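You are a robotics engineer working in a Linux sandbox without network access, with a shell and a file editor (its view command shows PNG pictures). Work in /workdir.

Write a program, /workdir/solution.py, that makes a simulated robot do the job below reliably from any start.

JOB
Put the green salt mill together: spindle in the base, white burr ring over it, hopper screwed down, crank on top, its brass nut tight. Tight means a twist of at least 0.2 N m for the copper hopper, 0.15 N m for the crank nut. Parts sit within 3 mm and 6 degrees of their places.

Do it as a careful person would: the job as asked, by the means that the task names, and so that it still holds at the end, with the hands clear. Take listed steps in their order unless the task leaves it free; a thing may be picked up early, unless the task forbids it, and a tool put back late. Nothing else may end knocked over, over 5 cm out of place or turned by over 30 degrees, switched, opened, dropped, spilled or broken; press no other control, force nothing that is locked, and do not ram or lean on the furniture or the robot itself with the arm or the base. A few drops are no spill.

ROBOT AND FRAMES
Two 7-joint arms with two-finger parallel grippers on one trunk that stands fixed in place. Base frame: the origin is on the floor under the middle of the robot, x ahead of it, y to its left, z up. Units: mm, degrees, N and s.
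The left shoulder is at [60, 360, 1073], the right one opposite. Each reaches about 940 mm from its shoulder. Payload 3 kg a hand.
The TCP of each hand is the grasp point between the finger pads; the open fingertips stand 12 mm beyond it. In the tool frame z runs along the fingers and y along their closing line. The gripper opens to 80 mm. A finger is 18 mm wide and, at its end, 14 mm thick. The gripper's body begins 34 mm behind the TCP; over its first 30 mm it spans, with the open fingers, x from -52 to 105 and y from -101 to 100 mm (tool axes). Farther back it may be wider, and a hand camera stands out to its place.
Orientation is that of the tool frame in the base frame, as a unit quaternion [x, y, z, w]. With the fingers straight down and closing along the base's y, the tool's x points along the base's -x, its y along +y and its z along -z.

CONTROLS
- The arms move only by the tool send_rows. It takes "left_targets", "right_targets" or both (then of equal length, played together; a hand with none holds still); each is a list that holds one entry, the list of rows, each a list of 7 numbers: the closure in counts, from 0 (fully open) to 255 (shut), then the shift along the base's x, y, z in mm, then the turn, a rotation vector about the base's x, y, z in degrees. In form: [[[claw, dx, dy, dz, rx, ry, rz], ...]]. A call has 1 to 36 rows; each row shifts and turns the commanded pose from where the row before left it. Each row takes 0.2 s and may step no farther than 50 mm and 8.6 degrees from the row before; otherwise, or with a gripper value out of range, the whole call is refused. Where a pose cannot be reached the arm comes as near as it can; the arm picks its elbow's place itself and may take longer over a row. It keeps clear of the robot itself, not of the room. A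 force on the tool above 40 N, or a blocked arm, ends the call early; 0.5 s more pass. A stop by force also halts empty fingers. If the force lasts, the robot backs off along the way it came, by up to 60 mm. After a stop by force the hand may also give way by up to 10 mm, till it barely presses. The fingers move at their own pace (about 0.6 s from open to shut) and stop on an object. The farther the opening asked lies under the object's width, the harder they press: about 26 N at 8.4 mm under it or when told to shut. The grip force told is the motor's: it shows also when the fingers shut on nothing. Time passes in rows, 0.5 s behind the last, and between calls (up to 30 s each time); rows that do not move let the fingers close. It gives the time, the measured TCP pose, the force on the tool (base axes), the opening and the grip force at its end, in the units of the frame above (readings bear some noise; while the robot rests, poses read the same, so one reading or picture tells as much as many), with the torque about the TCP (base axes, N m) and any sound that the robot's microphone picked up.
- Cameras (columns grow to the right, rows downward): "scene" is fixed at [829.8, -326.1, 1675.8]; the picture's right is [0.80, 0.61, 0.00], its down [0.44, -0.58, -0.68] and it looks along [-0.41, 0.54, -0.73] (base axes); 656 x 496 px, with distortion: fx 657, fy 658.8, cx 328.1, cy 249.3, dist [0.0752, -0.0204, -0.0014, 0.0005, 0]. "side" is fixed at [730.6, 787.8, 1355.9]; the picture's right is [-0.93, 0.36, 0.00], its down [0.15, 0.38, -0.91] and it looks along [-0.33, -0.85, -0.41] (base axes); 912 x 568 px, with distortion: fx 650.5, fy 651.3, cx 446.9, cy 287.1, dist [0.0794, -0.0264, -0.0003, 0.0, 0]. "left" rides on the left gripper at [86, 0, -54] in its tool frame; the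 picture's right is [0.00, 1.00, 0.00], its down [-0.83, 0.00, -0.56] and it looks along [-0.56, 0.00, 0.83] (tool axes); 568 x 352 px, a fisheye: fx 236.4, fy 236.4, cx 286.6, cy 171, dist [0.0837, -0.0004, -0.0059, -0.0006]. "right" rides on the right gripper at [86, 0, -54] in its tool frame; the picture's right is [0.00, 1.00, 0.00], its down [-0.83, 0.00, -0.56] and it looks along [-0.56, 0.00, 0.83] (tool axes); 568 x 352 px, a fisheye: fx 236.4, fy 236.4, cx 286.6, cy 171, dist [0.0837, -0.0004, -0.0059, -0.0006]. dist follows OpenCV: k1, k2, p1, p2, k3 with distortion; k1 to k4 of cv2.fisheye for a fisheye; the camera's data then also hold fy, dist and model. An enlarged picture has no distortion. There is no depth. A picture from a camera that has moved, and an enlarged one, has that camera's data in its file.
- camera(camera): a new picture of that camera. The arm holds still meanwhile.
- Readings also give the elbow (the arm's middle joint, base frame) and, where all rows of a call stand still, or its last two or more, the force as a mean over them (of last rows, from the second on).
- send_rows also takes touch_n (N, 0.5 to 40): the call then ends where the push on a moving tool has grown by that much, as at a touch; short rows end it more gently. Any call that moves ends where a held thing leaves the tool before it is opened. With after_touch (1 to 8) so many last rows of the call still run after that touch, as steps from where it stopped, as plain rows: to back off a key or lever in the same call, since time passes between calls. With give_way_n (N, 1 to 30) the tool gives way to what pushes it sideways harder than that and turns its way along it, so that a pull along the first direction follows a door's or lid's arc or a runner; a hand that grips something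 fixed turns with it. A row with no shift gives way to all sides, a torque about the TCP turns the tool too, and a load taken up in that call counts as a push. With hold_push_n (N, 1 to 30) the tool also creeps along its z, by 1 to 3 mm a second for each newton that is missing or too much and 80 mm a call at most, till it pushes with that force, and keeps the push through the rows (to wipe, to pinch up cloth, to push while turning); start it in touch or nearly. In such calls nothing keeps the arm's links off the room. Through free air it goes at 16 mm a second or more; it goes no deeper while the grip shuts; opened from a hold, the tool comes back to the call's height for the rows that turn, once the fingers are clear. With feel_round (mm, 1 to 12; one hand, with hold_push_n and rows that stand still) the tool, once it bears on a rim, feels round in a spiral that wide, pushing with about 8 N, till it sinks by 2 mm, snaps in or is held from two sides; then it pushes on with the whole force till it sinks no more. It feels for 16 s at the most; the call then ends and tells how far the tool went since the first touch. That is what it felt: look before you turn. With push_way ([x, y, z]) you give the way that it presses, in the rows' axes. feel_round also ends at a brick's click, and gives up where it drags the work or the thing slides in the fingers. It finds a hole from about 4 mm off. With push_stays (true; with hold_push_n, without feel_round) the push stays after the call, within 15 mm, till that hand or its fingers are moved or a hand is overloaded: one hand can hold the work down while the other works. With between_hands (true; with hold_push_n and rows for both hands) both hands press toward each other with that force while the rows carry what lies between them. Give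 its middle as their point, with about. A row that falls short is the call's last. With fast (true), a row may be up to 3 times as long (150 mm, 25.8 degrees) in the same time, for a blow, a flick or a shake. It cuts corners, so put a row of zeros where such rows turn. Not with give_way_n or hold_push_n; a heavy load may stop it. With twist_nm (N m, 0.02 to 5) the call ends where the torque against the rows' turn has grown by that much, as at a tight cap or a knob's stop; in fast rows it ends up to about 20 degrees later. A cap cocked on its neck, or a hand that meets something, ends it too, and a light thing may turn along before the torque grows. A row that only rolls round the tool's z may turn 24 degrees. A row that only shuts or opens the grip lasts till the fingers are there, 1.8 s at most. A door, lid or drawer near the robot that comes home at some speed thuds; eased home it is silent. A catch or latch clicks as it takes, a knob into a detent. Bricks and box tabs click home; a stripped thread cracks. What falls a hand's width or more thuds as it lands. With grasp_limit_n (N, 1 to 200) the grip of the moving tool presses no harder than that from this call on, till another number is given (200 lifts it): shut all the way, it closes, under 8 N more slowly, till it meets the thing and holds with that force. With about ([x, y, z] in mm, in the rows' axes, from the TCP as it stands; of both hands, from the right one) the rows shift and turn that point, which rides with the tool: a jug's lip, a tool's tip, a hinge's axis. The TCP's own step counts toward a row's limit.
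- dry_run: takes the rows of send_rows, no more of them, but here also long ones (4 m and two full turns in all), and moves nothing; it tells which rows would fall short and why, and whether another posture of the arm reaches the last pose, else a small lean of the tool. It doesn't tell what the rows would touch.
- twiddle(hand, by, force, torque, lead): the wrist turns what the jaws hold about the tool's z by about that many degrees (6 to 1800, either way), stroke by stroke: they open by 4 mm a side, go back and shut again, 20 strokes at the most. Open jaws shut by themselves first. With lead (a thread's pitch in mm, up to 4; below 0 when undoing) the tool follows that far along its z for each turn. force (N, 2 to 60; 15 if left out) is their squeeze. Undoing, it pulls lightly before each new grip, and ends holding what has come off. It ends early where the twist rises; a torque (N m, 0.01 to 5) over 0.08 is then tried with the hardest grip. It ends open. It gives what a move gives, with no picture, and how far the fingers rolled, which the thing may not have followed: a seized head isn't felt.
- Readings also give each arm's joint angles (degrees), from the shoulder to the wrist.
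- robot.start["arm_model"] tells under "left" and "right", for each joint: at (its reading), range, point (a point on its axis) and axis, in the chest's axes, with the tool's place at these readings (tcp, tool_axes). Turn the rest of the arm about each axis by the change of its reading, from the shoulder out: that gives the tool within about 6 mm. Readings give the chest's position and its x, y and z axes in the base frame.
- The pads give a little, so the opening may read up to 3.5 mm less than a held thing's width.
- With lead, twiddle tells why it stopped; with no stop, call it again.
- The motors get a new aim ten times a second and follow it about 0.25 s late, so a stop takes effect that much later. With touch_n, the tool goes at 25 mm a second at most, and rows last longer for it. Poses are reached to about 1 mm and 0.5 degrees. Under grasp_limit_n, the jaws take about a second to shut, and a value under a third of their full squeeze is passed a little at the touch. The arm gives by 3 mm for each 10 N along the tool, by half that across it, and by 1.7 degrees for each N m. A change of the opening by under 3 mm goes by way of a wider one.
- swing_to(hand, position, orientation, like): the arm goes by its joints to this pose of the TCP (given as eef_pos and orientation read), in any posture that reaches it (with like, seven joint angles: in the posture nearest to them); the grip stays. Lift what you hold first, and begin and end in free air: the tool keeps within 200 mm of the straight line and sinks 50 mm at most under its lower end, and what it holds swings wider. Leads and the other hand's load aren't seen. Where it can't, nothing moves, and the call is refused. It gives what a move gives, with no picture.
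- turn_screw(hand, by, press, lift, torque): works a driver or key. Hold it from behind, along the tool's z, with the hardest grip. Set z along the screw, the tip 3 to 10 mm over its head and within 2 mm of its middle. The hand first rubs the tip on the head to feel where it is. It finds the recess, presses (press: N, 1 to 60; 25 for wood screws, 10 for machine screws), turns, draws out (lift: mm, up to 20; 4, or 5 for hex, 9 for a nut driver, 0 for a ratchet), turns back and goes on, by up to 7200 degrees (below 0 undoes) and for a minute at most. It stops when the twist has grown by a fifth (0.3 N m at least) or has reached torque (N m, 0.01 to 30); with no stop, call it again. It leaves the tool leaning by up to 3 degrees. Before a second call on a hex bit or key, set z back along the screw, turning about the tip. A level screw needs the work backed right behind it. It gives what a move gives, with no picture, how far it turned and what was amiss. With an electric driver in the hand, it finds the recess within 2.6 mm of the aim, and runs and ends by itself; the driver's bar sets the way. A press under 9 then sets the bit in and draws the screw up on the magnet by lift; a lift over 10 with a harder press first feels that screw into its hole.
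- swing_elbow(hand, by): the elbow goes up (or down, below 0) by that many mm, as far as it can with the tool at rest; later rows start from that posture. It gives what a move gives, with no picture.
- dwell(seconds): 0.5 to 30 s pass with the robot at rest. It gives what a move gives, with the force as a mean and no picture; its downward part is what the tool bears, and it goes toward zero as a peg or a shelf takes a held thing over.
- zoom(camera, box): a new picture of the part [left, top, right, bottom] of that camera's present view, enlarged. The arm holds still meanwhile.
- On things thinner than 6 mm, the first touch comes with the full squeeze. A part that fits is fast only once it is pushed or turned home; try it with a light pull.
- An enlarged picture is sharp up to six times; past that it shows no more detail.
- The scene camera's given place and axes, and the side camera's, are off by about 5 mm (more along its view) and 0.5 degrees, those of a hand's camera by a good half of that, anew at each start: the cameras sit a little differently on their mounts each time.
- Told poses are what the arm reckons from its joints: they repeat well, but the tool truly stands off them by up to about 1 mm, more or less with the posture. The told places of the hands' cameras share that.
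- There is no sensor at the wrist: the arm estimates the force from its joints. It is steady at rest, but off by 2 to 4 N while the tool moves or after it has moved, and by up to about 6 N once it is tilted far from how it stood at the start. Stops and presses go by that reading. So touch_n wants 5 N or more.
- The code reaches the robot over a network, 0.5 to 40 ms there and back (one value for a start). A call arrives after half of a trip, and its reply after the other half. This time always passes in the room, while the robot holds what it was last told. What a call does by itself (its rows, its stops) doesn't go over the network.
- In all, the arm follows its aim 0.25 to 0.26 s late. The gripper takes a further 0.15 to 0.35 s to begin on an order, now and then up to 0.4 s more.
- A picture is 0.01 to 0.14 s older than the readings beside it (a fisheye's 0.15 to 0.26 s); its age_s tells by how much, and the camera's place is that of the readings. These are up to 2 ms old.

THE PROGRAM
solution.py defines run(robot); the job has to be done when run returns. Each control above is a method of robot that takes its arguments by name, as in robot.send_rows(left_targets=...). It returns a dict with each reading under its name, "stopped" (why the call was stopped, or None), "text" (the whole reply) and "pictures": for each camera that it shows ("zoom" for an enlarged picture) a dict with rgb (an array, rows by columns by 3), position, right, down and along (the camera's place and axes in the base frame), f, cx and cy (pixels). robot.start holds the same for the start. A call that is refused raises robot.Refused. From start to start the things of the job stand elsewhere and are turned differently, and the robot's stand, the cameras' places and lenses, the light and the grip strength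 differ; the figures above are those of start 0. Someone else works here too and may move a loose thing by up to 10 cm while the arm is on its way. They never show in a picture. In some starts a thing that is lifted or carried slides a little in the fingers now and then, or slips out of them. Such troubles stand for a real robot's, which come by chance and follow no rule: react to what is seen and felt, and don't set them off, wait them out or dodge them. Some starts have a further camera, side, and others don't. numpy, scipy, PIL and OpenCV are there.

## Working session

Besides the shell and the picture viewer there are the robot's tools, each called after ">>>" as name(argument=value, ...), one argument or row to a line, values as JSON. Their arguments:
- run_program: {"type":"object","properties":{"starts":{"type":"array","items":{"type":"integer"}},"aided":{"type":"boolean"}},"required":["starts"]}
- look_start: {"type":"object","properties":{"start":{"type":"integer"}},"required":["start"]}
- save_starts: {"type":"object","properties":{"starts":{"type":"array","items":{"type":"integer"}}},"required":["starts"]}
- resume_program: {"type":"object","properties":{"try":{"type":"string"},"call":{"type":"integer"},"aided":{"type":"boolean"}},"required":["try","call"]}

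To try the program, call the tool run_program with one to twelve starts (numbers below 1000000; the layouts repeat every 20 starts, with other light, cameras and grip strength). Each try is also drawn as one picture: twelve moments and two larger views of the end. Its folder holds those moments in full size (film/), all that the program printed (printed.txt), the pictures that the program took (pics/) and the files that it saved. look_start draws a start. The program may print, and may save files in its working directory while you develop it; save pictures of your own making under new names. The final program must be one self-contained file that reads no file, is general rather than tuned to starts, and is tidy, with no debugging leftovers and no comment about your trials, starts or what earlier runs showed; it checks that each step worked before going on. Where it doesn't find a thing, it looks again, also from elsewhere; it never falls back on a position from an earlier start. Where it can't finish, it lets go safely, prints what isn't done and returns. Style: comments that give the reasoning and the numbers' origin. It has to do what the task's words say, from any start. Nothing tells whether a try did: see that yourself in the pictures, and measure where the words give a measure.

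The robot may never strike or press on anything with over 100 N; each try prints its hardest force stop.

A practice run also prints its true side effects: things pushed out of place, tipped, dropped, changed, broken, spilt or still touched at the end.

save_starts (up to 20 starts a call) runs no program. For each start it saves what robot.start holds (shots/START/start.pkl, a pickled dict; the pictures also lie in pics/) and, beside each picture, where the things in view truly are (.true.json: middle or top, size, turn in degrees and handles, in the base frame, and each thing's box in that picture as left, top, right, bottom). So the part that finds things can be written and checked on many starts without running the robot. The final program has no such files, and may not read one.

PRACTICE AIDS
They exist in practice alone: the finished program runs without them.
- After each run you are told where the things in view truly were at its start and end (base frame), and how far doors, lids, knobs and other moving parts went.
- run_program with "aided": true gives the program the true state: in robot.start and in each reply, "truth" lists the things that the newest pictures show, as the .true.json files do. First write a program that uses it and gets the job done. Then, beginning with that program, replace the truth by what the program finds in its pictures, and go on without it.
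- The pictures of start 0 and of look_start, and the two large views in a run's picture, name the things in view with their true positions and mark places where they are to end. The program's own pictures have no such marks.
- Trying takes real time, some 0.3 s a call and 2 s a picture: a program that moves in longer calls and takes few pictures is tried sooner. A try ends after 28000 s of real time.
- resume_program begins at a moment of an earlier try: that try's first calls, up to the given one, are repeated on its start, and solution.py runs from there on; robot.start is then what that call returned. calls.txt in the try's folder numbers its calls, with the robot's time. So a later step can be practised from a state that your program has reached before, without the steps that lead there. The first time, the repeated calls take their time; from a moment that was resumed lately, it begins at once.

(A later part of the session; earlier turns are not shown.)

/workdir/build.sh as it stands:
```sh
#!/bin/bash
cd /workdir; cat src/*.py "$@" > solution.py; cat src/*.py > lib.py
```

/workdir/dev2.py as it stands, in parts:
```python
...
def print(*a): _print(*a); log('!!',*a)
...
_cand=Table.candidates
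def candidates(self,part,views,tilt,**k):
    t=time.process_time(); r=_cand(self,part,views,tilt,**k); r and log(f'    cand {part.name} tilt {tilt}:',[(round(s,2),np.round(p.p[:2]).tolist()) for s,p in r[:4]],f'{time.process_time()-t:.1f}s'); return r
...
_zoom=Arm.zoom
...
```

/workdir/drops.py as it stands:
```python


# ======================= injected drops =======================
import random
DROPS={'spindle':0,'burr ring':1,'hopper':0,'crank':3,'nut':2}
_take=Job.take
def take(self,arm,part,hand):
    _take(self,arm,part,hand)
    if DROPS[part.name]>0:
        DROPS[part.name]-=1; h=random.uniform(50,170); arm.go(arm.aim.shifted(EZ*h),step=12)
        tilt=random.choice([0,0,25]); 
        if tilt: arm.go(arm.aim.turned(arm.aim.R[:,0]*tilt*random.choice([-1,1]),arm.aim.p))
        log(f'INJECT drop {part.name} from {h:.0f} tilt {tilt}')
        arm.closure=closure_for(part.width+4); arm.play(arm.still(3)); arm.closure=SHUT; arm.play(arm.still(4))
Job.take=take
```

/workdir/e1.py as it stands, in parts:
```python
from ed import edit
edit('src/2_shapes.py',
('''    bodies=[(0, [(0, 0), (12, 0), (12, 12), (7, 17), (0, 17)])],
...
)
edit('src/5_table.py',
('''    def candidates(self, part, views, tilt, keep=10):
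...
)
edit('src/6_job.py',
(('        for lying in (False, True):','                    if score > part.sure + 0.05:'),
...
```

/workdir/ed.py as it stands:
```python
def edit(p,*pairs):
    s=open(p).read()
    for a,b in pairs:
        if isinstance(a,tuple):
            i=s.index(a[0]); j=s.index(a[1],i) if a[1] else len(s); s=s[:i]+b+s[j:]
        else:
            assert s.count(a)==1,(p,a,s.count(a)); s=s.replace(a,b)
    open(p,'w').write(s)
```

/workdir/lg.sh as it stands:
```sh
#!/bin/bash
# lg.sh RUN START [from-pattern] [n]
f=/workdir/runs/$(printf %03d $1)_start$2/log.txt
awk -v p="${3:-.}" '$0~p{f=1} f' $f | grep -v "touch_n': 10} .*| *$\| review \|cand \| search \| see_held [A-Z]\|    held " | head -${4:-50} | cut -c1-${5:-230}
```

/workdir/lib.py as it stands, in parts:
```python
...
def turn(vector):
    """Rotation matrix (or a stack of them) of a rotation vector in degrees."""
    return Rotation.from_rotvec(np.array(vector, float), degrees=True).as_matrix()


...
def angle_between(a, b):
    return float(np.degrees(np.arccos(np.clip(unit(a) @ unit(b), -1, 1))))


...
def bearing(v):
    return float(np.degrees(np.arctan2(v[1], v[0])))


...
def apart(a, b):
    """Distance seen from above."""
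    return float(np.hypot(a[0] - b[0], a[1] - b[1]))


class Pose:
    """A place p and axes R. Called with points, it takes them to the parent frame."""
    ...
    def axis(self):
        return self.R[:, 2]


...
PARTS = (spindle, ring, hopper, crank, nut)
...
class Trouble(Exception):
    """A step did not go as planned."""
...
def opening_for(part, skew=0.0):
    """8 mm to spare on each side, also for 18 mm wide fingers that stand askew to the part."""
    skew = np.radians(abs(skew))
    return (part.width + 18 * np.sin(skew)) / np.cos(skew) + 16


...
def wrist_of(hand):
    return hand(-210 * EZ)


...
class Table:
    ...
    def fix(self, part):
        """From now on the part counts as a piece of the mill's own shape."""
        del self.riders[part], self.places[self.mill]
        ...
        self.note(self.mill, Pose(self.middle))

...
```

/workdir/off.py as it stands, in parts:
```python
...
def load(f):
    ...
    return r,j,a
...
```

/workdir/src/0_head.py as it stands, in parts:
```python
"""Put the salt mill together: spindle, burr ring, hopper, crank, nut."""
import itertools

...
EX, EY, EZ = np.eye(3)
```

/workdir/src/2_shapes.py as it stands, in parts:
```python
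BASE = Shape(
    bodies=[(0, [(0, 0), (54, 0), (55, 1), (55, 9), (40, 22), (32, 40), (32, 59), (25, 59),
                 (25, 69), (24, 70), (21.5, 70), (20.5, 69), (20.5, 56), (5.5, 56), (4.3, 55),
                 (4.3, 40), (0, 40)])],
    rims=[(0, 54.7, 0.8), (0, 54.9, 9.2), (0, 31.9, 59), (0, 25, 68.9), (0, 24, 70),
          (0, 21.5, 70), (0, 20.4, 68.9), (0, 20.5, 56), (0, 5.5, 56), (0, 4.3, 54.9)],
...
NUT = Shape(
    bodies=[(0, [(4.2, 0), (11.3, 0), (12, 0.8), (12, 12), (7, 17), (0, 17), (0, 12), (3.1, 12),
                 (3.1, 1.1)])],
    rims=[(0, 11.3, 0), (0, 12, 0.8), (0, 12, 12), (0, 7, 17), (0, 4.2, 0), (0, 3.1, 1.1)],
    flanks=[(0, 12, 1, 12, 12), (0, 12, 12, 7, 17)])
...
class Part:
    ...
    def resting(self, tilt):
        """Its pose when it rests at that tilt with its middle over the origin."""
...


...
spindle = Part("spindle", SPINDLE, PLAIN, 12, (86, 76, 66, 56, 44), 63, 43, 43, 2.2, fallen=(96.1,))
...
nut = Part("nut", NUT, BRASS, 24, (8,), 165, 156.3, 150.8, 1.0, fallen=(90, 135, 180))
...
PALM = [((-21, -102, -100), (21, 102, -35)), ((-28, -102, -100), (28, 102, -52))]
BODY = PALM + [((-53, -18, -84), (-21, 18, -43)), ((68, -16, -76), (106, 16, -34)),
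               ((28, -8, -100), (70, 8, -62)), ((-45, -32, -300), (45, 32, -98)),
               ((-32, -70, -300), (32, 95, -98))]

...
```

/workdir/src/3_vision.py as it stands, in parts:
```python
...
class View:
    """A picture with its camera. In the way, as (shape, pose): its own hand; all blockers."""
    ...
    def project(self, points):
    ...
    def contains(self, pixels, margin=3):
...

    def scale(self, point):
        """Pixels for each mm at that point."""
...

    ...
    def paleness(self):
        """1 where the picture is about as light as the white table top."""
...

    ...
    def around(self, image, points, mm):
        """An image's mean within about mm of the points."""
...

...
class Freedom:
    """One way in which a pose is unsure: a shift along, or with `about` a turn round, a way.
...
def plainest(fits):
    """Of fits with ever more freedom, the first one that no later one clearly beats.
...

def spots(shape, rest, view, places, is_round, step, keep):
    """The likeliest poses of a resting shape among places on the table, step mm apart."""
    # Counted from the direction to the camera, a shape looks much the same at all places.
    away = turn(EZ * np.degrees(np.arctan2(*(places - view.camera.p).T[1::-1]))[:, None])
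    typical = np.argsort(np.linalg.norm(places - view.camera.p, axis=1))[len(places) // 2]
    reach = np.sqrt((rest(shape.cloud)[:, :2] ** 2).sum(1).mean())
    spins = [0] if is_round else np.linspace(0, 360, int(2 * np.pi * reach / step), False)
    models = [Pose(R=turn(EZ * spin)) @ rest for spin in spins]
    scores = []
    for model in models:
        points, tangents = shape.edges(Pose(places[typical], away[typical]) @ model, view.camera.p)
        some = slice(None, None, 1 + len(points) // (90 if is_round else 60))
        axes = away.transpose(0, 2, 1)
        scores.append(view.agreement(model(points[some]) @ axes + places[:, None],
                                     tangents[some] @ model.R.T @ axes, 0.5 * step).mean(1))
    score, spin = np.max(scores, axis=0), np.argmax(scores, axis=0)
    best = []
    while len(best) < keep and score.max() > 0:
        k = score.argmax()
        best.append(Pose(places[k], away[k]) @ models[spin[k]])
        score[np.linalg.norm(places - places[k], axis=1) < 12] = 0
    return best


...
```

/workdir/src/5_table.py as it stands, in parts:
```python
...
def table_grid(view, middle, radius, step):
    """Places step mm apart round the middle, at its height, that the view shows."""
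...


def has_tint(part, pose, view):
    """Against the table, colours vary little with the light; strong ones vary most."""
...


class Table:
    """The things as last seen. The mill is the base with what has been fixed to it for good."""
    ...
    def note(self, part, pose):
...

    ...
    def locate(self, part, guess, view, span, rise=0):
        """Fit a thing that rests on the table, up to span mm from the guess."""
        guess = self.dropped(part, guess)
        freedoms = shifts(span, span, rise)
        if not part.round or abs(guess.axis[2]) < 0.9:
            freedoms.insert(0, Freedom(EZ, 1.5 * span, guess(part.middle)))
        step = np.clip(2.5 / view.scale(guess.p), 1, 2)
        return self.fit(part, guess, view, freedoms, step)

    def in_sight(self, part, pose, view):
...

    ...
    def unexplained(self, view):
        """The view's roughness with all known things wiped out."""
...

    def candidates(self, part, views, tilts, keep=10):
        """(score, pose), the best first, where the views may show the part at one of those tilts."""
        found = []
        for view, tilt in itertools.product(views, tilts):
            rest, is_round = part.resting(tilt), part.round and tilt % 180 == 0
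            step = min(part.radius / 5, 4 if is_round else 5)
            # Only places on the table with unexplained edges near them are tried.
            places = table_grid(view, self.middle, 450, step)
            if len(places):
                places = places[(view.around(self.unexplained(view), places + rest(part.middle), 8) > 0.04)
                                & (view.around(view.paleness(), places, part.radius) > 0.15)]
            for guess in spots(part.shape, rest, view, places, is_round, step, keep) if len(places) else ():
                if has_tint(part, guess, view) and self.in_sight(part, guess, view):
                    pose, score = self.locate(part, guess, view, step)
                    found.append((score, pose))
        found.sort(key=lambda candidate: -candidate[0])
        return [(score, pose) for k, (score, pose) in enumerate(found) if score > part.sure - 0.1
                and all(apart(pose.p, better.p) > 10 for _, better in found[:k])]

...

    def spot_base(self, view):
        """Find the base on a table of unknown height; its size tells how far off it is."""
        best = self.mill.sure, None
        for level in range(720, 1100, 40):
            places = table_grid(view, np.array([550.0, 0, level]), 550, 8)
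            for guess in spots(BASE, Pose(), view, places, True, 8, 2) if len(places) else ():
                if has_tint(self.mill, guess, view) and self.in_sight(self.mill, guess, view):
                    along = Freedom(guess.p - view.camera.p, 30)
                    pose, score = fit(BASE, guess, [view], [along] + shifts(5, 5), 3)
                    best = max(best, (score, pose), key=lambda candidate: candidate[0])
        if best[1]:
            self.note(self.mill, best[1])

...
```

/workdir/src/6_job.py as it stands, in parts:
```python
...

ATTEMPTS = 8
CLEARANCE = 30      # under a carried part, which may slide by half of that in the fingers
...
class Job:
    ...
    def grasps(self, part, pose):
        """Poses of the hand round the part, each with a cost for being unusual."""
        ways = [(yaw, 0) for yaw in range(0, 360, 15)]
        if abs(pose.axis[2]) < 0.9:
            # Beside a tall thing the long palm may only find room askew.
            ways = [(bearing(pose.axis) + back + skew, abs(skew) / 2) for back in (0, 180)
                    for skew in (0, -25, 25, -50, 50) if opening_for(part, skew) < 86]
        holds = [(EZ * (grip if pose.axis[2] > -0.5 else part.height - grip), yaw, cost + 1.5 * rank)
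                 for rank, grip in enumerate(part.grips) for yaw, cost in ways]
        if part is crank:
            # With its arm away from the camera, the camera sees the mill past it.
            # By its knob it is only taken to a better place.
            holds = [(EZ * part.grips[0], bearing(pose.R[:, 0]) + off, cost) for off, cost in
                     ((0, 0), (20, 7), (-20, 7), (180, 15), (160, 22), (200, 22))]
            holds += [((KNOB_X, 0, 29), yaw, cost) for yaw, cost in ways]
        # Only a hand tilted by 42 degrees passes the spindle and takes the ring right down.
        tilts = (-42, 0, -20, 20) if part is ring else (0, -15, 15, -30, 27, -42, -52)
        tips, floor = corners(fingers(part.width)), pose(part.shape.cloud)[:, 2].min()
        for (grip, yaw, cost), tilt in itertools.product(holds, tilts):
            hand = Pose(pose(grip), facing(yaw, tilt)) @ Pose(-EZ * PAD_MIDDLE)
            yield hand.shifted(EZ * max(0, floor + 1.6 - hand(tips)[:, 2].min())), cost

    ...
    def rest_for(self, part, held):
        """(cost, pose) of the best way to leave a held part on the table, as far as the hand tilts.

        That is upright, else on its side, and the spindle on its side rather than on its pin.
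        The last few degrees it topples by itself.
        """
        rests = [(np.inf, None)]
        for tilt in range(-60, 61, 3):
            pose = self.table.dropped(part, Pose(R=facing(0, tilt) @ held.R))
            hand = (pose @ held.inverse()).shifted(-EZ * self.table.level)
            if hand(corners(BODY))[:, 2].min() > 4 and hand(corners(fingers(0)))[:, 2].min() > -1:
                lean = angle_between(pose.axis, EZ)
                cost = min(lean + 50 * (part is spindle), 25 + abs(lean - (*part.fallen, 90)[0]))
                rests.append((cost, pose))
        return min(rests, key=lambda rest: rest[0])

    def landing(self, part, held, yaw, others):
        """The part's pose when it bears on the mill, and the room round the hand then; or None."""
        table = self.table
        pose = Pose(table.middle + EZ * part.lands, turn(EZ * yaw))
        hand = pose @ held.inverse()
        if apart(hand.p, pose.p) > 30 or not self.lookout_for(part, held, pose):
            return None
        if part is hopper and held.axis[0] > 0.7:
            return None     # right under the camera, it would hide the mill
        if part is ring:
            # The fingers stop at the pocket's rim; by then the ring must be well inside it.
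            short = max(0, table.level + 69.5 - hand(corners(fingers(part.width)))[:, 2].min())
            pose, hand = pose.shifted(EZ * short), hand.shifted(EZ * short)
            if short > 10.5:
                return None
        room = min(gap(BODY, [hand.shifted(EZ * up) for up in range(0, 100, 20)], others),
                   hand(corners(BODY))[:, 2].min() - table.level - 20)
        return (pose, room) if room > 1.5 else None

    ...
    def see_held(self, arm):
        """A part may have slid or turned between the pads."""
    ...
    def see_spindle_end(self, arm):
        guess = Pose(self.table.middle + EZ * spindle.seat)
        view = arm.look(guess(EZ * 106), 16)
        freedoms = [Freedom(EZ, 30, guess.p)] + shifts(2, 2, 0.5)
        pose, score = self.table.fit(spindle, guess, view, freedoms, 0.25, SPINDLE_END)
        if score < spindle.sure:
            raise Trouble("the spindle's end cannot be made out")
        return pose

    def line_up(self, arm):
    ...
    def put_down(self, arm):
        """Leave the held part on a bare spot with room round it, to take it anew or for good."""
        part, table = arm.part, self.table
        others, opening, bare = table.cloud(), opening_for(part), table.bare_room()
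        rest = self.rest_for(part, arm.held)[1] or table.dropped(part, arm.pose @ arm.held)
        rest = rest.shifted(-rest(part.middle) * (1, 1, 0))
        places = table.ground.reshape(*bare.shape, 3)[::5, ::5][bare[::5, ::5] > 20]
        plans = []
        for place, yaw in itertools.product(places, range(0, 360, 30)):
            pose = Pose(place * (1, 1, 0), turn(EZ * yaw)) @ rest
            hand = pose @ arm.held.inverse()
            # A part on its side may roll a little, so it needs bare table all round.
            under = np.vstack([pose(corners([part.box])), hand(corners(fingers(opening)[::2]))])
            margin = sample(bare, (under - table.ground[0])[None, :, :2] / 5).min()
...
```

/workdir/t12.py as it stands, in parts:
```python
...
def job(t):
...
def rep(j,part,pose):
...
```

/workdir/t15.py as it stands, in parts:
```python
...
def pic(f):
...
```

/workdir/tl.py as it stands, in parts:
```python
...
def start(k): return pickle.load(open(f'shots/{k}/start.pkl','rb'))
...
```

View /workdir/v/a.png

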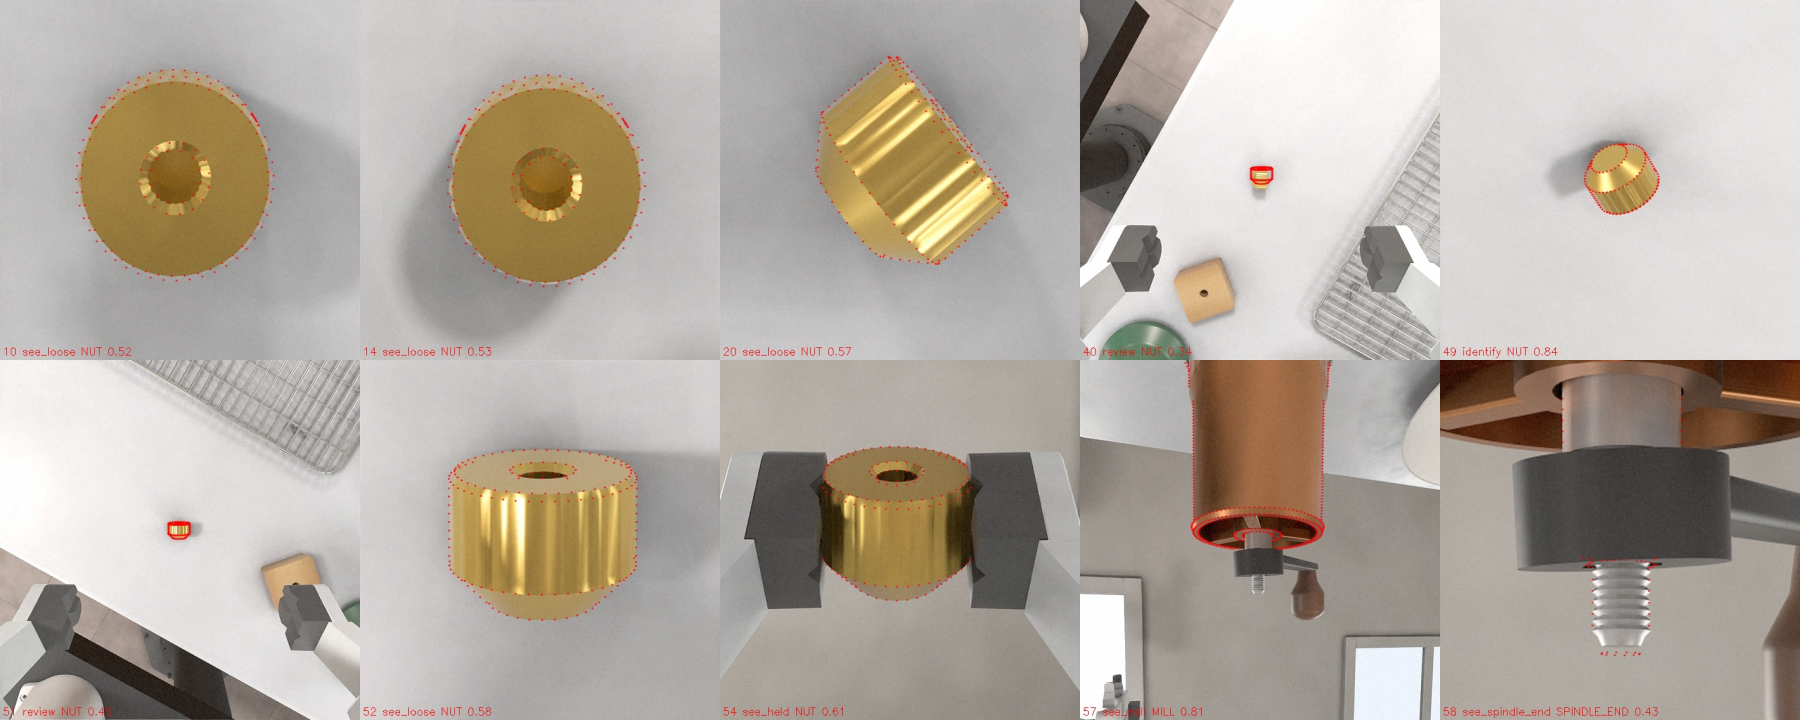

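```bash
cd /workdir && python3 - <<'E'
from ed import edit
edit('src/2_shapes.py',
('(4.2, 0), (11.3, 0), (12, 0.8), (12, 12), (7, 17), (0, 17), (0, 12), (3.1, 12),\n                 (3.1, 1.1)])],','(4.2, 0), (11.6, 0), (12, 1), (12, 12), (7, 17), (0, 17), (0, 12), (3.1, 12),\n                 (3.1, 1.1)])],'),
('(0, 11.3, 0), (0, 12, 0.8), (0, 12, 12)','(0, 11.6, 0.2), (0, 12, 12)'),
('''((68, -16, -76), (106, 16, -34)),
               ((28, -8, -100), (70, 8, -62)), ((-45, -32, -300), (45, 32, -98)),
               ((-32, -70, -300), (32, 95, -98))]''','''((68, -16, -76), (96, 16, -34)),
               ((96, -16, -76), (106, 16, -44)), ((28, -8, -100), (70, 8, -62)),
               ((-45, -32, -300), (45, 32, -98)), ((-32, -70, -300), (32, 95, -98))]'''))
edit('src/5_table.py',
('Freedom(EZ, 1.5 * span, guess(part.middle))','Freedom(EZ, 75 * span / part.radius, guess(part.middle))'),
(('    def candidates(self','    def spot_base('),'''    def candidates(self, part, views, tilts):
        """(score, pose), the best first, where the views may show the part at one of those tilts."""
        found = []
        for view, tilt in itertools.product(views, tilts):
            # Only places on the table with unexplained edges near them are tried.
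            step = min(part.radius / 5, 4 if part.round and tilt % 180 == 0 else 5)
            places = table_grid(view, self.middle, 450, step)
            if len(places):
                middles = places + part.resting(tilt)(part.middle)
                places = places[(view.around(self.unexplained(view), middles, 8) > 0.04)
                                & (view.around(view.paleness(), places, part.radius) > 0.15)]
            for guess in spots(part, tilt, view, places, step, 10):
                if has_tint(part, guess, view) and self.in_sight(part, guess, view):
                    found.append(self.locate(part, guess, view, step)[::-1])
        found.sort(key=lambda candidate: -candidate[0])
        return [(score, pose) for k, (score, pose) in enumerate(found) if score > part.sure - 0.1
                and all(apart(pose.p, better.p) > 10 for _, better in found[:k])]

    def identify(self, part, guess, view):
        """From afar a short part looks much the same however it rests; a closer view tells."""
        readings = [self.locate(part, guess, view, 5)]
        if part.fallen and (readings[0][1] < 0.8 or guess.axis[2] < 0.9):
            step = max(1.2, part.radius / 15)
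            places = table_grid(view, np.r_[guess(part.middle)[:2], self.level], 12 * step, step)
            readings += [self.locate(part, pose, view, 2 * step) for tilt in (0, *part.fallen)
                         for pose in spots(part, tilt, view, places, step, 1)]
        return plainest(sorted(readings, key=lambda reading: (reading[0].axis[2] < 0.9, -reading[1])))

'''),
('spots(BASE, Pose(), view, places, True, 8, 2) if len(places) else ():','spots(self.mill, 0, view, places, 8, 2):'))
edit('src/3_vision.py',
(('def spots(shape','    # Counted from'),'''def spots(part, tilt, view, places, step, keep):
    """The likeliest poses of a part resting at that tilt, among places that lie step mm apart."""
    if not len(places):
        return []
    shape, rest, is_round = part.shape, part.resting(tilt), part.round and tilt % 180 == 0
'''))
edit('src/6_job.py',
('''            # Beside a tall thing the long palm may only find room askew.
            ways = [(bearing(pose.axis) + back + skew, abs(skew) / 2) for back in (0, 180)
                    for skew in (0, -25, 25, -50, 50) if opening_for(part, skew) < 86]
''','''            # Beside a tall thing the long palm may only find room askew; the pads then turn a
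            # slender part straight, whereas a squat one could end up between them end to end.
            skews = (0, -25, 25, -50, 50) if part is spindle else (0, -15, 15)
            ways = [(bearing(pose.axis) + back + skew, abs(skew) / 2) for back in (0, 180)
                    for skew in skews]
'''),
('(0, -15, 15, -30, 27, -42, -52)','(0, -15, 15, -30, 27, -42, -50)'),
('''        if score < spindle.sure:
            raise Trouble("the spindle's end cannot be made out")
        return pose
''','''        if score < spindle.sure and arm.part is crank:
            raise Trouble("the spindle's hexagon cannot be made out")
        # Seen from the side, the thread's outline is ragged; for the nut the mill's axis will do.
        return guess if score < spindle.sure else pose
'''),
('''        The last few degrees it topples by itself.
''','''        The last few degrees it topples by itself, but past 110 degrees the nut falls on its head.
'''),
('''        for tilt in range(-60, 61, 3):''','''        for tilt in range(-60, 61):'''),
('''                cost = min(lean + 50 * (part is spindle), 25 + abs(lean - (*part.fallen, 90)[0]))
''','''                on_side = abs(lean - (spindle.fallen[0] if part is spindle else 87))
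                cost = min(lean + 50 * (part is spindle), 25 + on_side + 2 * max(0, lean - 100))
'''),
('''        part, table = arm.part, self.table
        others, opening, bare''','''        part, table = arm.part, self.table
        with contextlib.suppress(Trouble):
            self.see_held(arm)
        others, opening, bare'''),
('ATTEMPTS = 8','ATTEMPTS = 12'))
edit('src/0_head.py',('import itertools','import contextlib\nimport itertools'))
edit('dev2.py',("def candidates(self,part,views,tilt,**k):","def candidates(self,part,views,tilt,**k):"))
E
./build.sh dev2.py res.py; cat > t16.py <<'E'
from t15 import *
import time
t=Table(); t.note(t.mill,Pose((487,90,918)))
for run,P,lo,hi in (('040',(582,335,929.),430,490),('042',(491,359,930.),0,999)):
  P=np.array(P); fs=sorted(glob.glob(f'runs/{run}_start2/pics/*_zoom.png'))
  if run=='042':
    T={int(l.split()[0]):float(l.split()[1]) for l in open('runs/042_start2/calls.txt') if l.split()[0].isdigit()}
  for f in fs:
    n=int(os.path.basename(f)[:3])
    if not lo<=n<=hi or (run=='042' and not 1074<T.get(n,0)<1165): continue
    v=View(pic(f)); u=v.project(P); s=v.scale(P)
    if not v.contains(u,30) or s<2.5: continue
    t0=time.time(); p,sc=t.identify(nut,Pose((*P[:2],918)),v)
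    print(run,n,f'{s:.1f} tilt {angle_between(p.axis,EZ):.0f} y{bearing(p.axis):.0f} s={sc:.2f} d{apart(p(nut.middle),P):.0f} {time.time()-t0:.1f}s')
E
python3 t16.py; python3 off.py see_loose nut '0[34]*' | cut -c1-66 | tail -16;  python3 off.py see_held nut '0[34]*' | cut -c1-66
```

```text
040 437 4.6 tilt 135 y45 s=0.80 d1 0.8s
040 443 3.7 tilt 135 y39 s=0.80 d5 0.9s
040 444 3.7 tilt 135 y39 s=0.80 d5 0.8s
040 452 4.7 tilt 135 y42 s=0.80 d3 0.8s
040 453 4.6 tilt 135 y41 s=0.79 d3 0.8s
040 460 3.2 tilt 135 y44 s=0.86 d9 0.8s
040 461 3.2 tilt 135 y44 s=0.85 d9 0.8s
040 462 3.1 tilt 135 y44 s=0.87 d9 0.8s
040 471 4.8 tilt 135 y38 s=0.75 d3 0.8s
040 477 3.7 tilt 135 y39 s=0.79 d5 0.8s
040 478 3.7 tilt 135 y39 s=0.78 d5 0.8s
040 486 4.7 tilt 135 y43 s=0.82 d3 0.9s
040 487 4.7 tilt 135 y42 s=0.79 d3 0.8s
040/17:026 nut      e=[-0.1, 0.0, -0.4] tilt 0/0.0 s=0.91 [0.91] 
040/2:034 nut      e=[0.7, 0.2, -0.0] tilt 0/0.0 s=0.88 [0.88] 
040/9:033 nut      e=[-0.4, -1.0, -0.1] tilt 0/0.0 s=0.94 [0.94] 
041/2:001 nut      e=[0.2, 0.4, 0.3] tilt 135/135.0 s=0.57 [0.57] 
041/2:002 nut      e=[0.1, 0.4, -0.0] tilt 135/135.0 s=0.57 [0.57]
041/2:003 nut      e=[-0.2, 0.6, 0.2] tilt 135/135.0 s=0.59 [0.59]
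041/2:004 nut      e=[-0.1, 0.3, 0.0] tilt 135/135.0 s=0.59 [0.59]
041/2:005 nut      e=[-0.1, 0.5, -0.1] tilt 135/135.0 s=0.60 [0.6]
041/2:006 nut      e=[0.3, 0.5, 0.3] tilt 135/135.0 s=0.57 [0.57] 
041/2:007 nut      e=[0.2, 0.2, -0.1] tilt 135/135.0 s=0.60 [0.6] 
041/2:008 nut      e=[-0.1, 0.5, 0.1] tilt 135/135.0 s=0.59 [0.59]
042/2:001 nut      e=[0.2, 0.6, 0.4] tilt 135/135.0 s=0.55 [0.55] 
042/2:002 nut      e=[-0.3, 0.2, 0.6] tilt 180/180.0 s=0.64 [0.64]
042/2:003 nut      e=[0.2, 0.3, 0.5] tilt 180/180.0 s=0.62 [0.62] 
042/2:004 nut      e=[-0.4, -0.4, 0.2] tilt 90/90.0 s=0.59 [0.59] 
042/2:008 nut      e=[-0.4, 0.8, 0.3] tilt 90/90.0 s=0.72 [0.72] 
033/0:032 nut      e=[-0.1, 0.0, 0.3] tilt 0/0.3 s=0.77 [0.78, 0.7
033/3:035 nut      e=[0.0, -0.2, 0.6] tilt 0/0.3 s=0.81 [0.81, 0.8
038/5:031 nut      e=[0.1, -0.3, -0.3] tilt 0/0.3 s=0.82 [0.81, 0.
038/6:030 nut      e=[-0.5, -0.3, 0.6] tilt 0/0.1 s=0.83 [0.82, 0.
039/7:030 nut      e=[0.4, 0.3, 0.3] tilt 0/0.2 s=0.85 [0.84, 0.85
039/8:030 nut      e=[0.3, -0.2, 0.8] tilt 0/0.6 s=0.84 [0.84, 0.8
040/11:030 nut      e=[0.1, -0.1, 0.8] tilt 0/0.6 s=0.79 [0.78, 0.
040/17:027 nut      e=[0.3, 0.6, 0.7] tilt 0/0.2 s=0.79 [0.79, 0.7
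040/9:034 nut      e=[0.4, -0.6, 0.7] tilt 0/0.1 s=0.78 [0.78, 0.7
042/2:005 nut      e=[7.1, 1.1, -1.8] tilt 51/21.0 s=0.29 [0.17, 0
042/2:006 nut      e=[2.1, 2.0, -0.7] tilt 51/25.4 s=0.27 [0.14, 0
042/2:007 nut      e=[4.2, 1.6, -2.0] tilt 58/23.5 s=0.27 [0.13, 0
042/2:009 nut      e=[0.0, -0.1, 0.6] tilt 1/0.2 s=0.75 [0.74, 0.7
```

```bash
cd /workdir && ls runs/042_start2/pics | grep png | tail -42 | tr '\n' ' '; cat > t17.py <<'E'
from t14 import *
for part in PARTS:
    for tilt in part.fallen:
      for yaw in (30,150,270):
        t=mk(10); j=job(t)
        for q in PARTS[:PARTS.index(part)]:
            t.places.pop(q,None); t.riders[q]=Pose(EZ*q.seat)
            if q in (ring,hopper): t.fix(q)
        print(tilt,end=' '); rep(j,part,Pose((430,0,918),turn(EZ*yaw))@part.resting(tilt))
E
python3 t17.py
```

```text
449_zoom.png 467_zoom.png 486_zoom.png 519_zoom.png 520_zoom.png 540_zoom.png 564_zoom.png 565_zoom.png 584_zoom.png 609_zoom.png 610_zoom.png 615_zoom.png 616_zoom.png 617_zoom.png 624_zoom.png 630_zoom.png 643_zoom.png 648_zoom.png 653_zoom.png 672_zoom.png 673_zoom.png 678_zoom.png 679_zoom.png 680_zoom.png 681_zoom.png 682_zoom.png 683_zoom.png 687_zoom.png 688_zoom.png 689_zoom.png 691_zoom.png 696_zoom.png 697_zoom.png 702_zoom.png 703_zoom.png 704_zoom.png 705_zoom.png 712_zoom.png 718_zoom.png 736_zoom.png 737_zoom.png 738_zoom.png 96.1 spindle left tilt 15 skew 0 grip 44 | mill -81 44 | rest 25 (96, 15) 3.0s
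96.1 spindle left tilt 15 skew 0 grip 44 | mill -81 44 | rest 25 (96, 15) 3.1s
96.1 spindle left tilt -30 skew 0 grip 85 | mill 66 74 | rest 25 (96, -30) 2.8s
90 burr ring left tilt 0 skew 0 grip 20 | mill -90 45 | rest 25 (87, -3) 0.5s
90 burr ring left tilt 0 skew 0 grip 15 | mill -90 45 | rest 25 (87, -3) 0.6s
90 burr ring left tilt 20 skew 0 grip 20 | mill -70 42 | rest 13 (13, -57) 0.5s
90.4 hopper left tilt -50 skew 0 grip 61 | mill 40 45 | rest 0 (0, 40) 0.4s
90.4 hopper left tilt -42 skew 0 grip 61 | mill 48 79 | rest 0 (0, 48) 0.4s
90.4 hopper left tilt -50 skew 0 grip 61 | mill 40 45 | rest 0 (0, 40) 0.4s
90 nut left tilt -30 skew 0 grip 8 | mill 60 39 | rest 25 (87, -27) 0.4s
90 nut left tilt -30 skew 0 grip 8 | mill 60 39 | rest 25 (87, -27) 0.4s
90 nut left tilt -30 skew 0 grip 8 | mill 60 39 | rest 25 (87, -27) 0.4s
135 nut left tilt 27 skew 0 grip 7 | mill -108 66 | rest 25 (87, -21) 0.6s
135 nut left tilt 27 skew 0 grip 7 | mill -108 66 | rest 25 (87, -21) 0.6s
135 nut left tilt 27 skew 0 grip 7 | mill -108 66 | rest 25 (87, -21) 0.6s
180 nut left tilt -50 skew 0 grip 3 | mill None None | rest 50 (104, 26) 2.5s
180 nut left tilt -50 skew 0 grip 3 | mill None None | rest 50 (104, 26) 2.5s
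180 nut left tilt -50 skew 0 grip 3 | mill None None | rest 50 (104, 26) 2.5s
```

```bash
cd /workdir && grep -H "touch_n': 6}" runs/03[3-9]*/log.txt runs/04*/log.txt | awk '{for(i=1;i<=NF;i++) if($i=="tilt" && $(i+1)>44) print}' | cut -c6-150 | head -20; python3 -c "
import pickle,numpy as np;s=pickle.load(open('shots/2/start.pkl','rb'));m=s['arm_model']['left'];print({k:np.round(v,1).tolist() for k,v in m.items()})"
```

```text
036_start10/log.txt:    [565.7] left send_rows {'touch_n': 6} -> [580.5, 164.6, 1067.3] yaw -105 tilt 86 w=54.5 gf=41.2 F=[0.3, -4.6, 0.7] Tz=-0.
036_start10/log.txt:    [573.8] left send_rows {'touch_n': 6} -> [580.7, 164.6, 1067.4] yaw -105 tilt 86 w=54.5 gf=41.1 F=[0.0, -2.4, 0.2] Tz=-0.
036_start10/log.txt:    [589.2] left send_rows {'touch_n': 6} -> [581.8, 164.9, 1069.5] yaw -104 tilt 86 w=30.8 gf=42.7 F=[1.0, -4.4, 3.0] Tz=-0.
036_start17/log.txt:    [103.8] left send_rows {'touch_n': 6} -> [505.4, 106.0, 1039.6] yaw -75 tilt 66 w=11.4 gf=30.4 F=[-1.9, -1.9, -1.3] Tz=0.
036_start17/log.txt:    [118.9] left send_rows {'touch_n': 6} -> [505.7, 104.9, 1040.8] yaw -75 tilt 66 w=11.4 gf=30.7 F=[-2.9, -0.5, -0.9] Tz=0.
036_start17/log.txt:    [132.0] left send_rows {'touch_n': 6} -> [504.5, 107.5, 1039.9] yaw -75 tilt 67 w=11.4 gf=30.4 F=[-3.0, -1.8, -1.4] Tz=0.
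036_start17/log.txt:    [140.0] left send_rows {'touch_n': 6} -> [506.7, 106.5, 1039.8] yaw -74 tilt 66 w=11.4 gf=29.9 F=[-5.1, -0.5, -0.1] Tz=0.
036_start17/log.txt:    [155.3] left send_rows {'touch_n': 6} -> [504.5, 106.0, 1039.8] yaw -74 tilt 66 w=11.4 gf=30.0 F=[-2.6, -0.5, 0.1] Tz=0.3
036_start17/log.txt:    [160.9] left send_rows {'touch_n': 6} -> [507.2, 101.9, 1041.8] yaw -74 tilt 66 w=11.4 gf=30.5 F=[-1.5, -2.9, 1.7] Tz=0.2
036_start17/log.txt:    [169.0] left send_rows {'touch_n': 6} -> [504.6, 110.5, 1041.9] yaw -75 tilt 66 w=11.4 gf=29.8 F=[-2.9, -0.3, -0.3] Tz=0.
036_start17/log.txt:    [191.5] left send_rows {'touch_n': 6} -> [505.8, 106.5, 1027.9] yaw -75 tilt 66 w=11.4 gf=29.4 F=[-1.8, -0.9, 0.2] Tz=0.2
038_start17/log.txt:    [194.7] left send_rows {'touch_n': 6} -> [505.3, 108.6, 1047.9] yaw -75 tilt 66 w=11.4 gf=29.4 F=[-1.8, -1.7, 0.0] Tz=0.2
039_start17/log.txt:    [97.1] left send_rows {'touch_n': 6} -> [505.5, 105.8, 1032.8] yaw -75 tilt 54 w=11.4 gf=29.7 F=[-1.7, -0.7, 0.1] Tz=0.29
040_start17/log.txt:    [98.9] left send_rows {'touch_n': 6} -> [505.7, 103.9, 1032.3] yaw -76 tilt 57 w=11.4 gf=30.3 F=[-2.3, -1.8, 0.7] Tz=0.27
040_start17/log.txt:    [117.0] left send_rows {'touch_n': 6} -> [506.7, 102.3, 1032.2] yaw -75 tilt 57 w=11.4 gf=29.7 F=[-2.5, -1.6, 1.0] Tz=0.2
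040_start17/log.txt:    [125.5] left send_rows {'touch_n': 6} -> [505.2, 107.1, 1030.3] yaw -75 tilt 57 w=11.4 gf=30.8 F=[-2.2, 0.7, -0.8] Tz=0.2
040_start2/log.txt:    [263.7] left send_rows {'touch_n': 6} -> [485.6, 84.0, 1046.0] yaw -106 tilt 80 w=11.3 gf=40.3 F=[-0.7, -1.2, 1.8] Tz=0.01Traceback (most recent call last):
  File "<string>", line 2, in <module>
    import pickle,numpy as np;s=pickle.load(open('shots/2/start.pkl','rb'));m=s['arm_model']['left'];print({k:np.round(v,1).tolist() for k,v in m.items()})
                                                                                                              ~~~~~~~~^^^^^
    return _wrapfunc(a, 'round', decimals=decimals, out=out)
    return _wrapit(obj, method, *args, **kwds)
    result = getattr(arr, method)(*args, **kwds)
numpy._core._exceptions._UFuncOutputCastingError: Cannot cast ufunc 'multiply' output from dtype('float64') to dtype('bool') with casting rule 'same_kind'
```

```bash
cd /workdir && python3 - <<'E'
from ed import edit
edit('src/6_job.py',
('''        if part is hopper and held.axis[0] > 0.7:''','''        if wrist_of(hand)[2] < table.level + 130:
            return None     # the wrist's housing stands out by about that much
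        if part is hopper and held.axis[0] > 0.7:'''))
E
./build.sh dev2.py res.py; python3 t17.py | uniq -w 48; cat > t16.py <<'E'
from t15 import *
t=Table(); t.note(t.mill,Pose((487,90,918))); P=np.array((491,359,930.))
for n in (672,673,678,679,680,681,682,683,687,688,689,691,696,697,702,703,704,705,712):
    v=View(pic(f'runs/042_start2/pics/{n}_zoom.png')); u=v.project(P); s=v.scale(P)
    if not v.contains(u,30): continue
    if s<2.5:
        c=t.candidates(nut,[v],(0,))+t.candidates(nut,[v],nut.fallen); print(n,'wide',[(round(s,2),round(apart(p(nut.middle),P))) for s,p in c[:4]]); continue
    p,sc=t.identify(nut,Pose((*P[:2],918)),v)
    print(n,f'{s:.1f} tilt {angle_between(p.axis,EZ):.0f} y{bearing(p.axis):.0f} s={sc:.2f} d{apart(p(nut.middle),P):.0f}')
E
python3 t16.py
```

```text
96.1 spindle left tilt 15 skew 0 grip 56 | mill -81 44 | rest 25 (96, 15) 3.2s
96.1 spindle left tilt 15 skew -25 grip 76 | mill -82 45 | rest 25 (96, 14) 3.2s
96.1 spindle left tilt -30 skew 0 grip 85 | mill 66 74 | rest 25 (96, -30) 3.0s
90 burr ring left tilt 20 skew 15 grip 20 | mill -70 42 | rest 13 (13, -57) 0.6s
90 burr ring left tilt 20 skew 15 grip 15 | mill -70 42 | rest 16 (16, -54) 0.6s
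90 burr ring left tilt 20 skew 0 grip 20 | mill -70 42 | rest 13 (13, -57) 0.6s
90.4 hopper left tilt -50 skew 0 grip 61 | mill 40 45 | rest 0 (0, 40) 0.4s
90.4 hopper left tilt -42 skew 0 grip 61 | mill 48 79 | rest 0 (0, 48) 0.4s
90.4 hopper left tilt -50 skew 0 grip 61 | mill 40 45 | rest 0 (0, 40) 0.4s
90 nut left tilt -30 skew 0 grip 8 | mill 60 39 | rest 25 (87, -27) 0.4s
135 nut left tilt -30 skew 0 grip 7 | mill None None | rest 25 (87, 18) 0.9s
180 nut left tilt -50 skew 0 grip 3 | mill None None | rest 50 (104, 26) 2.6s
672 wide [(0.56, 4), (0.49, 4)]
673 4.8 tilt 90 y-150 s=0.63 d1
679 wide [(0.62, 5), (0.64, 6), (0.53, 6), (0.47, 178)]
680 3.8 tilt 90 y-151 s=0.82 d5
681 3.9 tilt 90 y-151 s=0.81 d5
682 3.9 tilt 90 y-151 s=0.79 d6
688 wide [(0.61, 5), (0.51, 4)]
689 4.5 tilt 90 y-151 s=0.75 d3
691 4.5 tilt 90 y-151 s=0.76 d3
703 wide [(0.63, 4), (0.67, 3), (0.62, 1)]
704 4.4 tilt 90 y-150 s=0.79 d3
705 4.4 tilt 90 y-149 s=0.78 d3
712 wide [(0.56, 5)]
```

>>> resume_program(
  try="040_start2",
  call=384,
  aided=true,
)

```text
start 2: the program ran to its end; ended at 1243 s after 222 calls; force stops 0; side effects: none; picture: runs/048_start2/film.png
truly, at the start (base frame, mm): salt mill base middle [488.0, 90.0, 953.0], turned -97.0 degrees; burr spindle middle [434.0, 160.0, 928.0], turned -85.0 degrees; burr ring middle [546.0, -53.0, 929.0], turned 55.0 degrees; mill crank middle [426.0, 271.0, 937.0], turned 86.0 degrees; copper hopper middle [457.0, -93.0, 955.0], turned -55.0 degrees; crank nut middle [569.0, 316.0, 926.0], turned -123.0 degrees; spindle block middle [507.0, 230.0, 928.0], turned -96.0 degrees; cooling rack middle [755.0, 440.0, 927.0], turned -90.0 degrees; dinner plate middle [745.0, 80.0, 930.0], turned -90.0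 degrees
truly, at the end (base frame, mm): salt mill base middle [488.0, 90.0, 953.0], turned -110.0 degrees; burr spindle middle [488.0, 90.0, 1019.0], turned -132.0 degrees; burr ring middle [488.0, 91.0, 985.0], turned -67.0 degrees; mill crank middle [506.0, 52.0, 1077.0], turned -64.0 degrees; copper hopper middle [488.0, 90.0, 1015.0], turned -128.0 degrees; crank nut middle [488.0, 89.0, 1077.0], turned -143.0 degrees; spindle block middle [507.0, 230.0, 928.0], turned -96.0 degrees
truly, parts that move: end drawer slides from 0 (shut) to 400 (open) mm: 0 at the start, 0 to 0 on the way, 0 at the end; linen drawer slides from 0 (shut) to 400 (open) mm: 0 at the start, 0 to 0 on the way, 0 at the end
nut: as it is held, the nut cannot be brought to the mill
nut: the nut slipped out of the fingers
The mill is together.
```

```bash
cd /workdir
./build.sh dev2.py drops.py; python3 -c "import solution"
```

```text
(no output)
```

>>> run_program(
  starts=[1,4,12,13],
  aided=true,
)

```text
start 1: the program ran to its end; ended at 1098 s after 530 calls; force stops 0; side effects: none; picture: runs/049_start1/film.png
truly, at the start (base frame, mm): salt mill base middle [570.0, 63.0, 953.0], turned -93.0 degrees; burr spindle middle [561.0, 256.0, 976.0], turned -159.0 degrees; burr ring middle [491.0, -91.0, 929.0], turned 86.0 degrees; mill crank middle [507.0, 224.0, 937.0], turned 84.0 degrees; copper hopper middle [595.0, -69.0, 955.0], turned 46.0 degrees; crank nut middle [514.0, -35.0, 926.0], turned 104.0 degrees; spindle block middle [597.0, 175.0, 928.0], turned -90.0 degrees; cooling rack middle [805.0, 390.0, 927.0], turned -90.0 degrees
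truly, at the end (base frame, mm): salt mill base middle [570.0, 63.0, 953.0], turned -100.0 degrees; burr spindle middle [570.0, 63.0, 1019.0], turned 100.0 degrees; burr ring middle [570.0, 63.0, 985.0], turned 87.0 degrees; mill crank middle [583.0, 24.0, 1077.0], turned -72.0 degrees; copper hopper middle [570.0, 63.0, 1015.0], turned -6.0 degrees; crank nut middle [570.0, 62.0, 1077.0], turned -109.0 degrees
truly, parts that move: end drawer slides from 0 (shut) to 400 (open) mm: 0 at the start, 0 to 0 on the way, 0 at the end; linen drawer slides from 0 (shut) to 400 (open) mm: 0 at the start, 0 to 0 on the way, 0 at the end
burr ring: the burr ring is no longer there
burr ring: the burr ring slipped out of the fingers
crank: the crank slipped out of the fingers
crank: the crank slipped out of the fingers
crank: the crank slipped out of the fingers
nut: the nut slipped out of the fingers
nut: the nut slipped out of the fingers
The mill is together.

start 4: the program ran to its end; ended at 512 s after 296 calls; force stops 0; side effects: sm hopper on the floor; picture: runs/049_start4/film.png
truly, at the start (base frame, mm): salt mill base middle [618.0, -67.0, 953.0], turned -85.0 degrees; burr spindle middle [618.0, 145.0, 976.0], turned -21.0 degrees; burr ring middle [500.0, -11.0, 929.0], turned -110.0 degrees; mill crank middle [545.0, 90.0, 937.0], turned -71.0 degrees; copper hopper middle [615.0, -228.0, 955.0], turned 115.0 degrees; crank nut middle [537.0, -188.0, 926.0], turned -43.0 degrees; spindle block middle [647.0, 75.0, 928.0], turned -90.0 degrees; cooling rack middle [855.0, 290.0, 927.0], turned -90.0 degrees; dinner plate middle [845.0, -70.0, 930.0], turned -90.0 degrees
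truly, at the end (base frame, mm): salt mill base middle [618.0, -67.0, 953.0], turned -85.0 degrees; burr spindle middle [618.0, -67.0, 1018.0], turned -49.0 degrees; burr ring middle [619.0, -67.0, 985.0], turned -161.0 degrees; mill crank middle [545.0, 90.0, 937.0], turned -71.0 degrees; copper hopper middle [109.0, -820.0, 29.0], turned 152.0 degrees; crank nut middle [537.0, -188.0, 926.0], turned -43.0 degrees
truly, parts that move: end drawer slides from 0 (shut) to 400 (open) mm: 0 at the start, 0 to 0 on the way, 0 at the end
burr ring: the burr ring slipped out of the fingers
hopper: the hopper slipped out of the fingers
hopper: the hopper is nowhere to be seen
hopper: the hopper is nowhere to be seen
Gave up: the hopper could not be mounted. Not done: hopper, crank, nut

start 12: the program ran to its end; ended at 741 s after 380 calls; force stops 0; side effects: sm crank on the floor; picture: runs/049_start12/film.png
truly, at the start (base frame, mm): salt mill base middle [546.0, 76.0, 953.0], turned -76.0 degrees; burr spindle middle [489.0, 329.0, 976.0], turned 138.0 degrees; burr ring middle [560.0, 344.0, 929.0], turned 144.0 degrees; mill crank middle [460.0, 219.0, 937.0], turned -90.0 degrees; copper hopper middle [430.0, -54.0, 955.0], turned 39.0 degrees; crank nut middle [602.0, -33.0, 926.0], turned -114.0 degrees; spindle block middle [597.0, 225.0, 928.0], turned -90.0 degrees; cooling rack middle [805.0, 440.0, 927.0], turned -90.0 degrees; dinner plate middle [795.0, 80.0, 930.0], turned -90.0 degrees
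truly, at the end (base frame, mm): salt mill base middle [545.0, 77.0, 953.0], turned -86.0 degrees; burr spindle middle [546.0, 77.0, 1018.0], turned 105.0 degrees; burr ring middle [545.0, 76.0, 985.0], turned 72.0 degrees; mill crank middle [397.0, 239.0, 13.0], turned 147.0 degrees; copper hopper middle [545.0, 77.0, 1015.0], turned -25.0 degrees; crank nut middle [602.0, -33.0, 926.0], turned -114.0 degrees
truly, parts that move: end drawer slides from 0 (shut) to 400 (open) mm: 0 at the start, 0 to 0 on the way, 0 at the end
burr ring: the burr ring slipped out of the fingers
crank: the crank slipped out of the fingers
crank: the crank slipped out of the fingers
crank: the crank is nowhere to be seen
crank: the crank is nowhere to be seen
Gave up: the crank could not be mounted. Not done: crank, nut

start 13: the program ran to its end; ended at 1062 s after 510 calls; force stops 0; side effects: none; picture: runs/049_start13/film.png
truly, at the start (base frame, mm): salt mill base middle [437.0, 92.0, 953.0], turned -80.0 degrees; burr spindle middle [510.0, -92.0, 976.0], turned 36.0 degrees; burr ring middle [414.0, -13.0, 929.0], turned 103.0 degrees; mill crank middle [383.0, 220.0, 937.0], turned -140.0 degrees; copper hopper middle [482.0, -25.0, 955.0], turned -90.0 degrees; crank nut middle [340.0, 32.0, 926.0], turned -111.0 degrees; spindle block middle [497.0, 225.0, 928.0], turned -90.0 degrees; kitchen roll middle [895.0, -35.0, 1033.0], turned -90.0 degrees; dinner plate middle [695.0, 80.0, 930.0], turned -90.0 degrees
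truly, at the end (base frame, mm): salt mill base middle [438.0, 93.0, 953.0], turned -92.0 degrees; burr spindle middle [438.0, 92.0, 1019.0], turned -8.0 degrees; burr ring middle [437.0, 92.0, 985.0], turned 165.0 degrees; mill crank middle [458.0, 56.0, 1077.0], turned -61.0 degrees; copper hopper middle [438.0, 93.0, 1015.0], turned -167.0 degrees; crank nut middle [438.0, 92.0, 1077.0], turned -1.0 degrees; spindle block middle [497.0, 225.0, 928.0], turned -90.0 degrees
truly, parts that move: end drawer slides from 0 (shut) to 400 (open) mm: 0 at the start, 0 to 0 on the way, 0 at the end
burr ring: the burr ring slipped out of the fingers
crank: the crank slipped out of the fingers
crank: the crank slipped out of the fingers
crank: the crank slipped out of the fingers
nut: the nut slipped out of the fingers
nut: the nut slipped out of the fingers
The mill is together.
```

```bash
cd /workdir; for s in 1 4 12 13; do echo "== $s"; grep -A4 "INJECT\|slipped" runs/049_start$s/log.txt | grep "INJECT\|left the tool" | cut -c1-150 | sed 's/send_rows//;s/gf=.*|//' ; grep "truth" runs/049_start$s/log.txt | grep -o "('\(crank\|nut\|ring\|hopper\)', \[[0-9., -]*\], [-0-9.]*, [0-9]*)" | awk -F'[][]' '{split($2,a,", "); if(a[3]<960) print}' | tr '\n' ' '; echo; done; ./lg.sh 49 4 'mount hopper' 16 220
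```

```text
== 1
INJECT drop burr ring from 109 tilt 0
INJECT drop crank from 62 tilt 0
INJECT drop crank from 95 tilt 0
INJECT drop crank from 73 tilt 0
INJECT drop nut from 68 tilt 0
INJECT drop nut from 132 tilt 0
('ring', [538.0, -111.0, 929.0], 82.0, 0) ('crank', [504.0, 209.0, 937.0], 83.0, 0) ('crank', [501.0, 180.0, 937.0], 83.0, 0) ('crank', [501.0, 179.0, 937.0], 82.0, 0) ('nut', [514.0, -34.0, 926.0], 105.0, 0) 
== 4
INJECT drop burr ring from 99 tilt 0
('ring', [499.0, -12.0, 929.0], -110.0, 0) ('hopper', [109.0, -820.0, 29.0], 152.0, 91) 
== 12
INJECT drop burr ring from 64 tilt 0
INJECT drop crank from 95 tilt 0
INJECT drop crank from 95 tilt 25
('crank', [397.0, 239.0, 13.0], 147.0, 77) 
== 13
INJECT drop burr ring from 111 tilt 0
INJECT drop crank from 169 tilt 0
INJECT drop crank from 90 tilt 0
INJECT drop crank from 54 tilt 0
INJECT drop nut from 80 tilt 0
INJECT drop nut from 85 tilt 0
('ring', [414.0, -12.0, 929.0], 103.0, 0) ('crank', [384.0, 219.0, 937.0], -141.0, 0) ('crank', [392.0, 226.0, 937.0], -140.0, 0) ('nut', [340.0, 31.0, 926.0], -111.0, 0) 
[231.3 cpu 45] mount hopper
[231.3 cpu 45] pick hopper
[231.3 cpu 45] plan_grasp hopper
    -> right [615.4, -228.5, 982.0] yaw 60 tilt -0
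[238.5 cpu 47] plan_grasp hopper
    -> right [614.9, -227.8, 982.1] yaw 60 tilt -0
    fit#47 see_loose HOPPER [614.7, -227.7, 917.8] ax[0.0, 0.0] up yaw-34.8 s=0.84 moved [-0.2, 0.1, 0.2]
    [255.7] right send_rows {'touch_n': 7} -> [614.4, -227.5, 982.2] yaw 60 tilt 0 w=71.0 gf=0.0 F=[1.2, 0.6, -0.3] Tz=0.12 | 
    [257.4] right send_rows {'grasp_limit_n': 200} -> [614.4, -227.4, 982.2] yaw 60 tilt 0 w=54.9 gf=34.1 F=[1.3, -0.5, -0.5] Tz=-0.1 | 
[258.6 cpu 48] insert right
    [264.1] right send_rows {} -> [614.2, -227.9, 1110.8] yaw 60 tilt 0 w=0.0 gf=25.2 F=[1.0, 1.0, -0.9] Tz=-0.05 | heard: thud, thud, thud / stopped in row 25 (right hand): the held thing left the tool; the commanded po
!! hopper: the hopper slipped out of the fingers
[264.1 cpu 48] recover
[268.2 cpu 48] pick hopper
[268.2 cpu 48] plan_grasp hopper
    -> right [614.5, -228.2, 982.2] yaw 45 tilt -0
```

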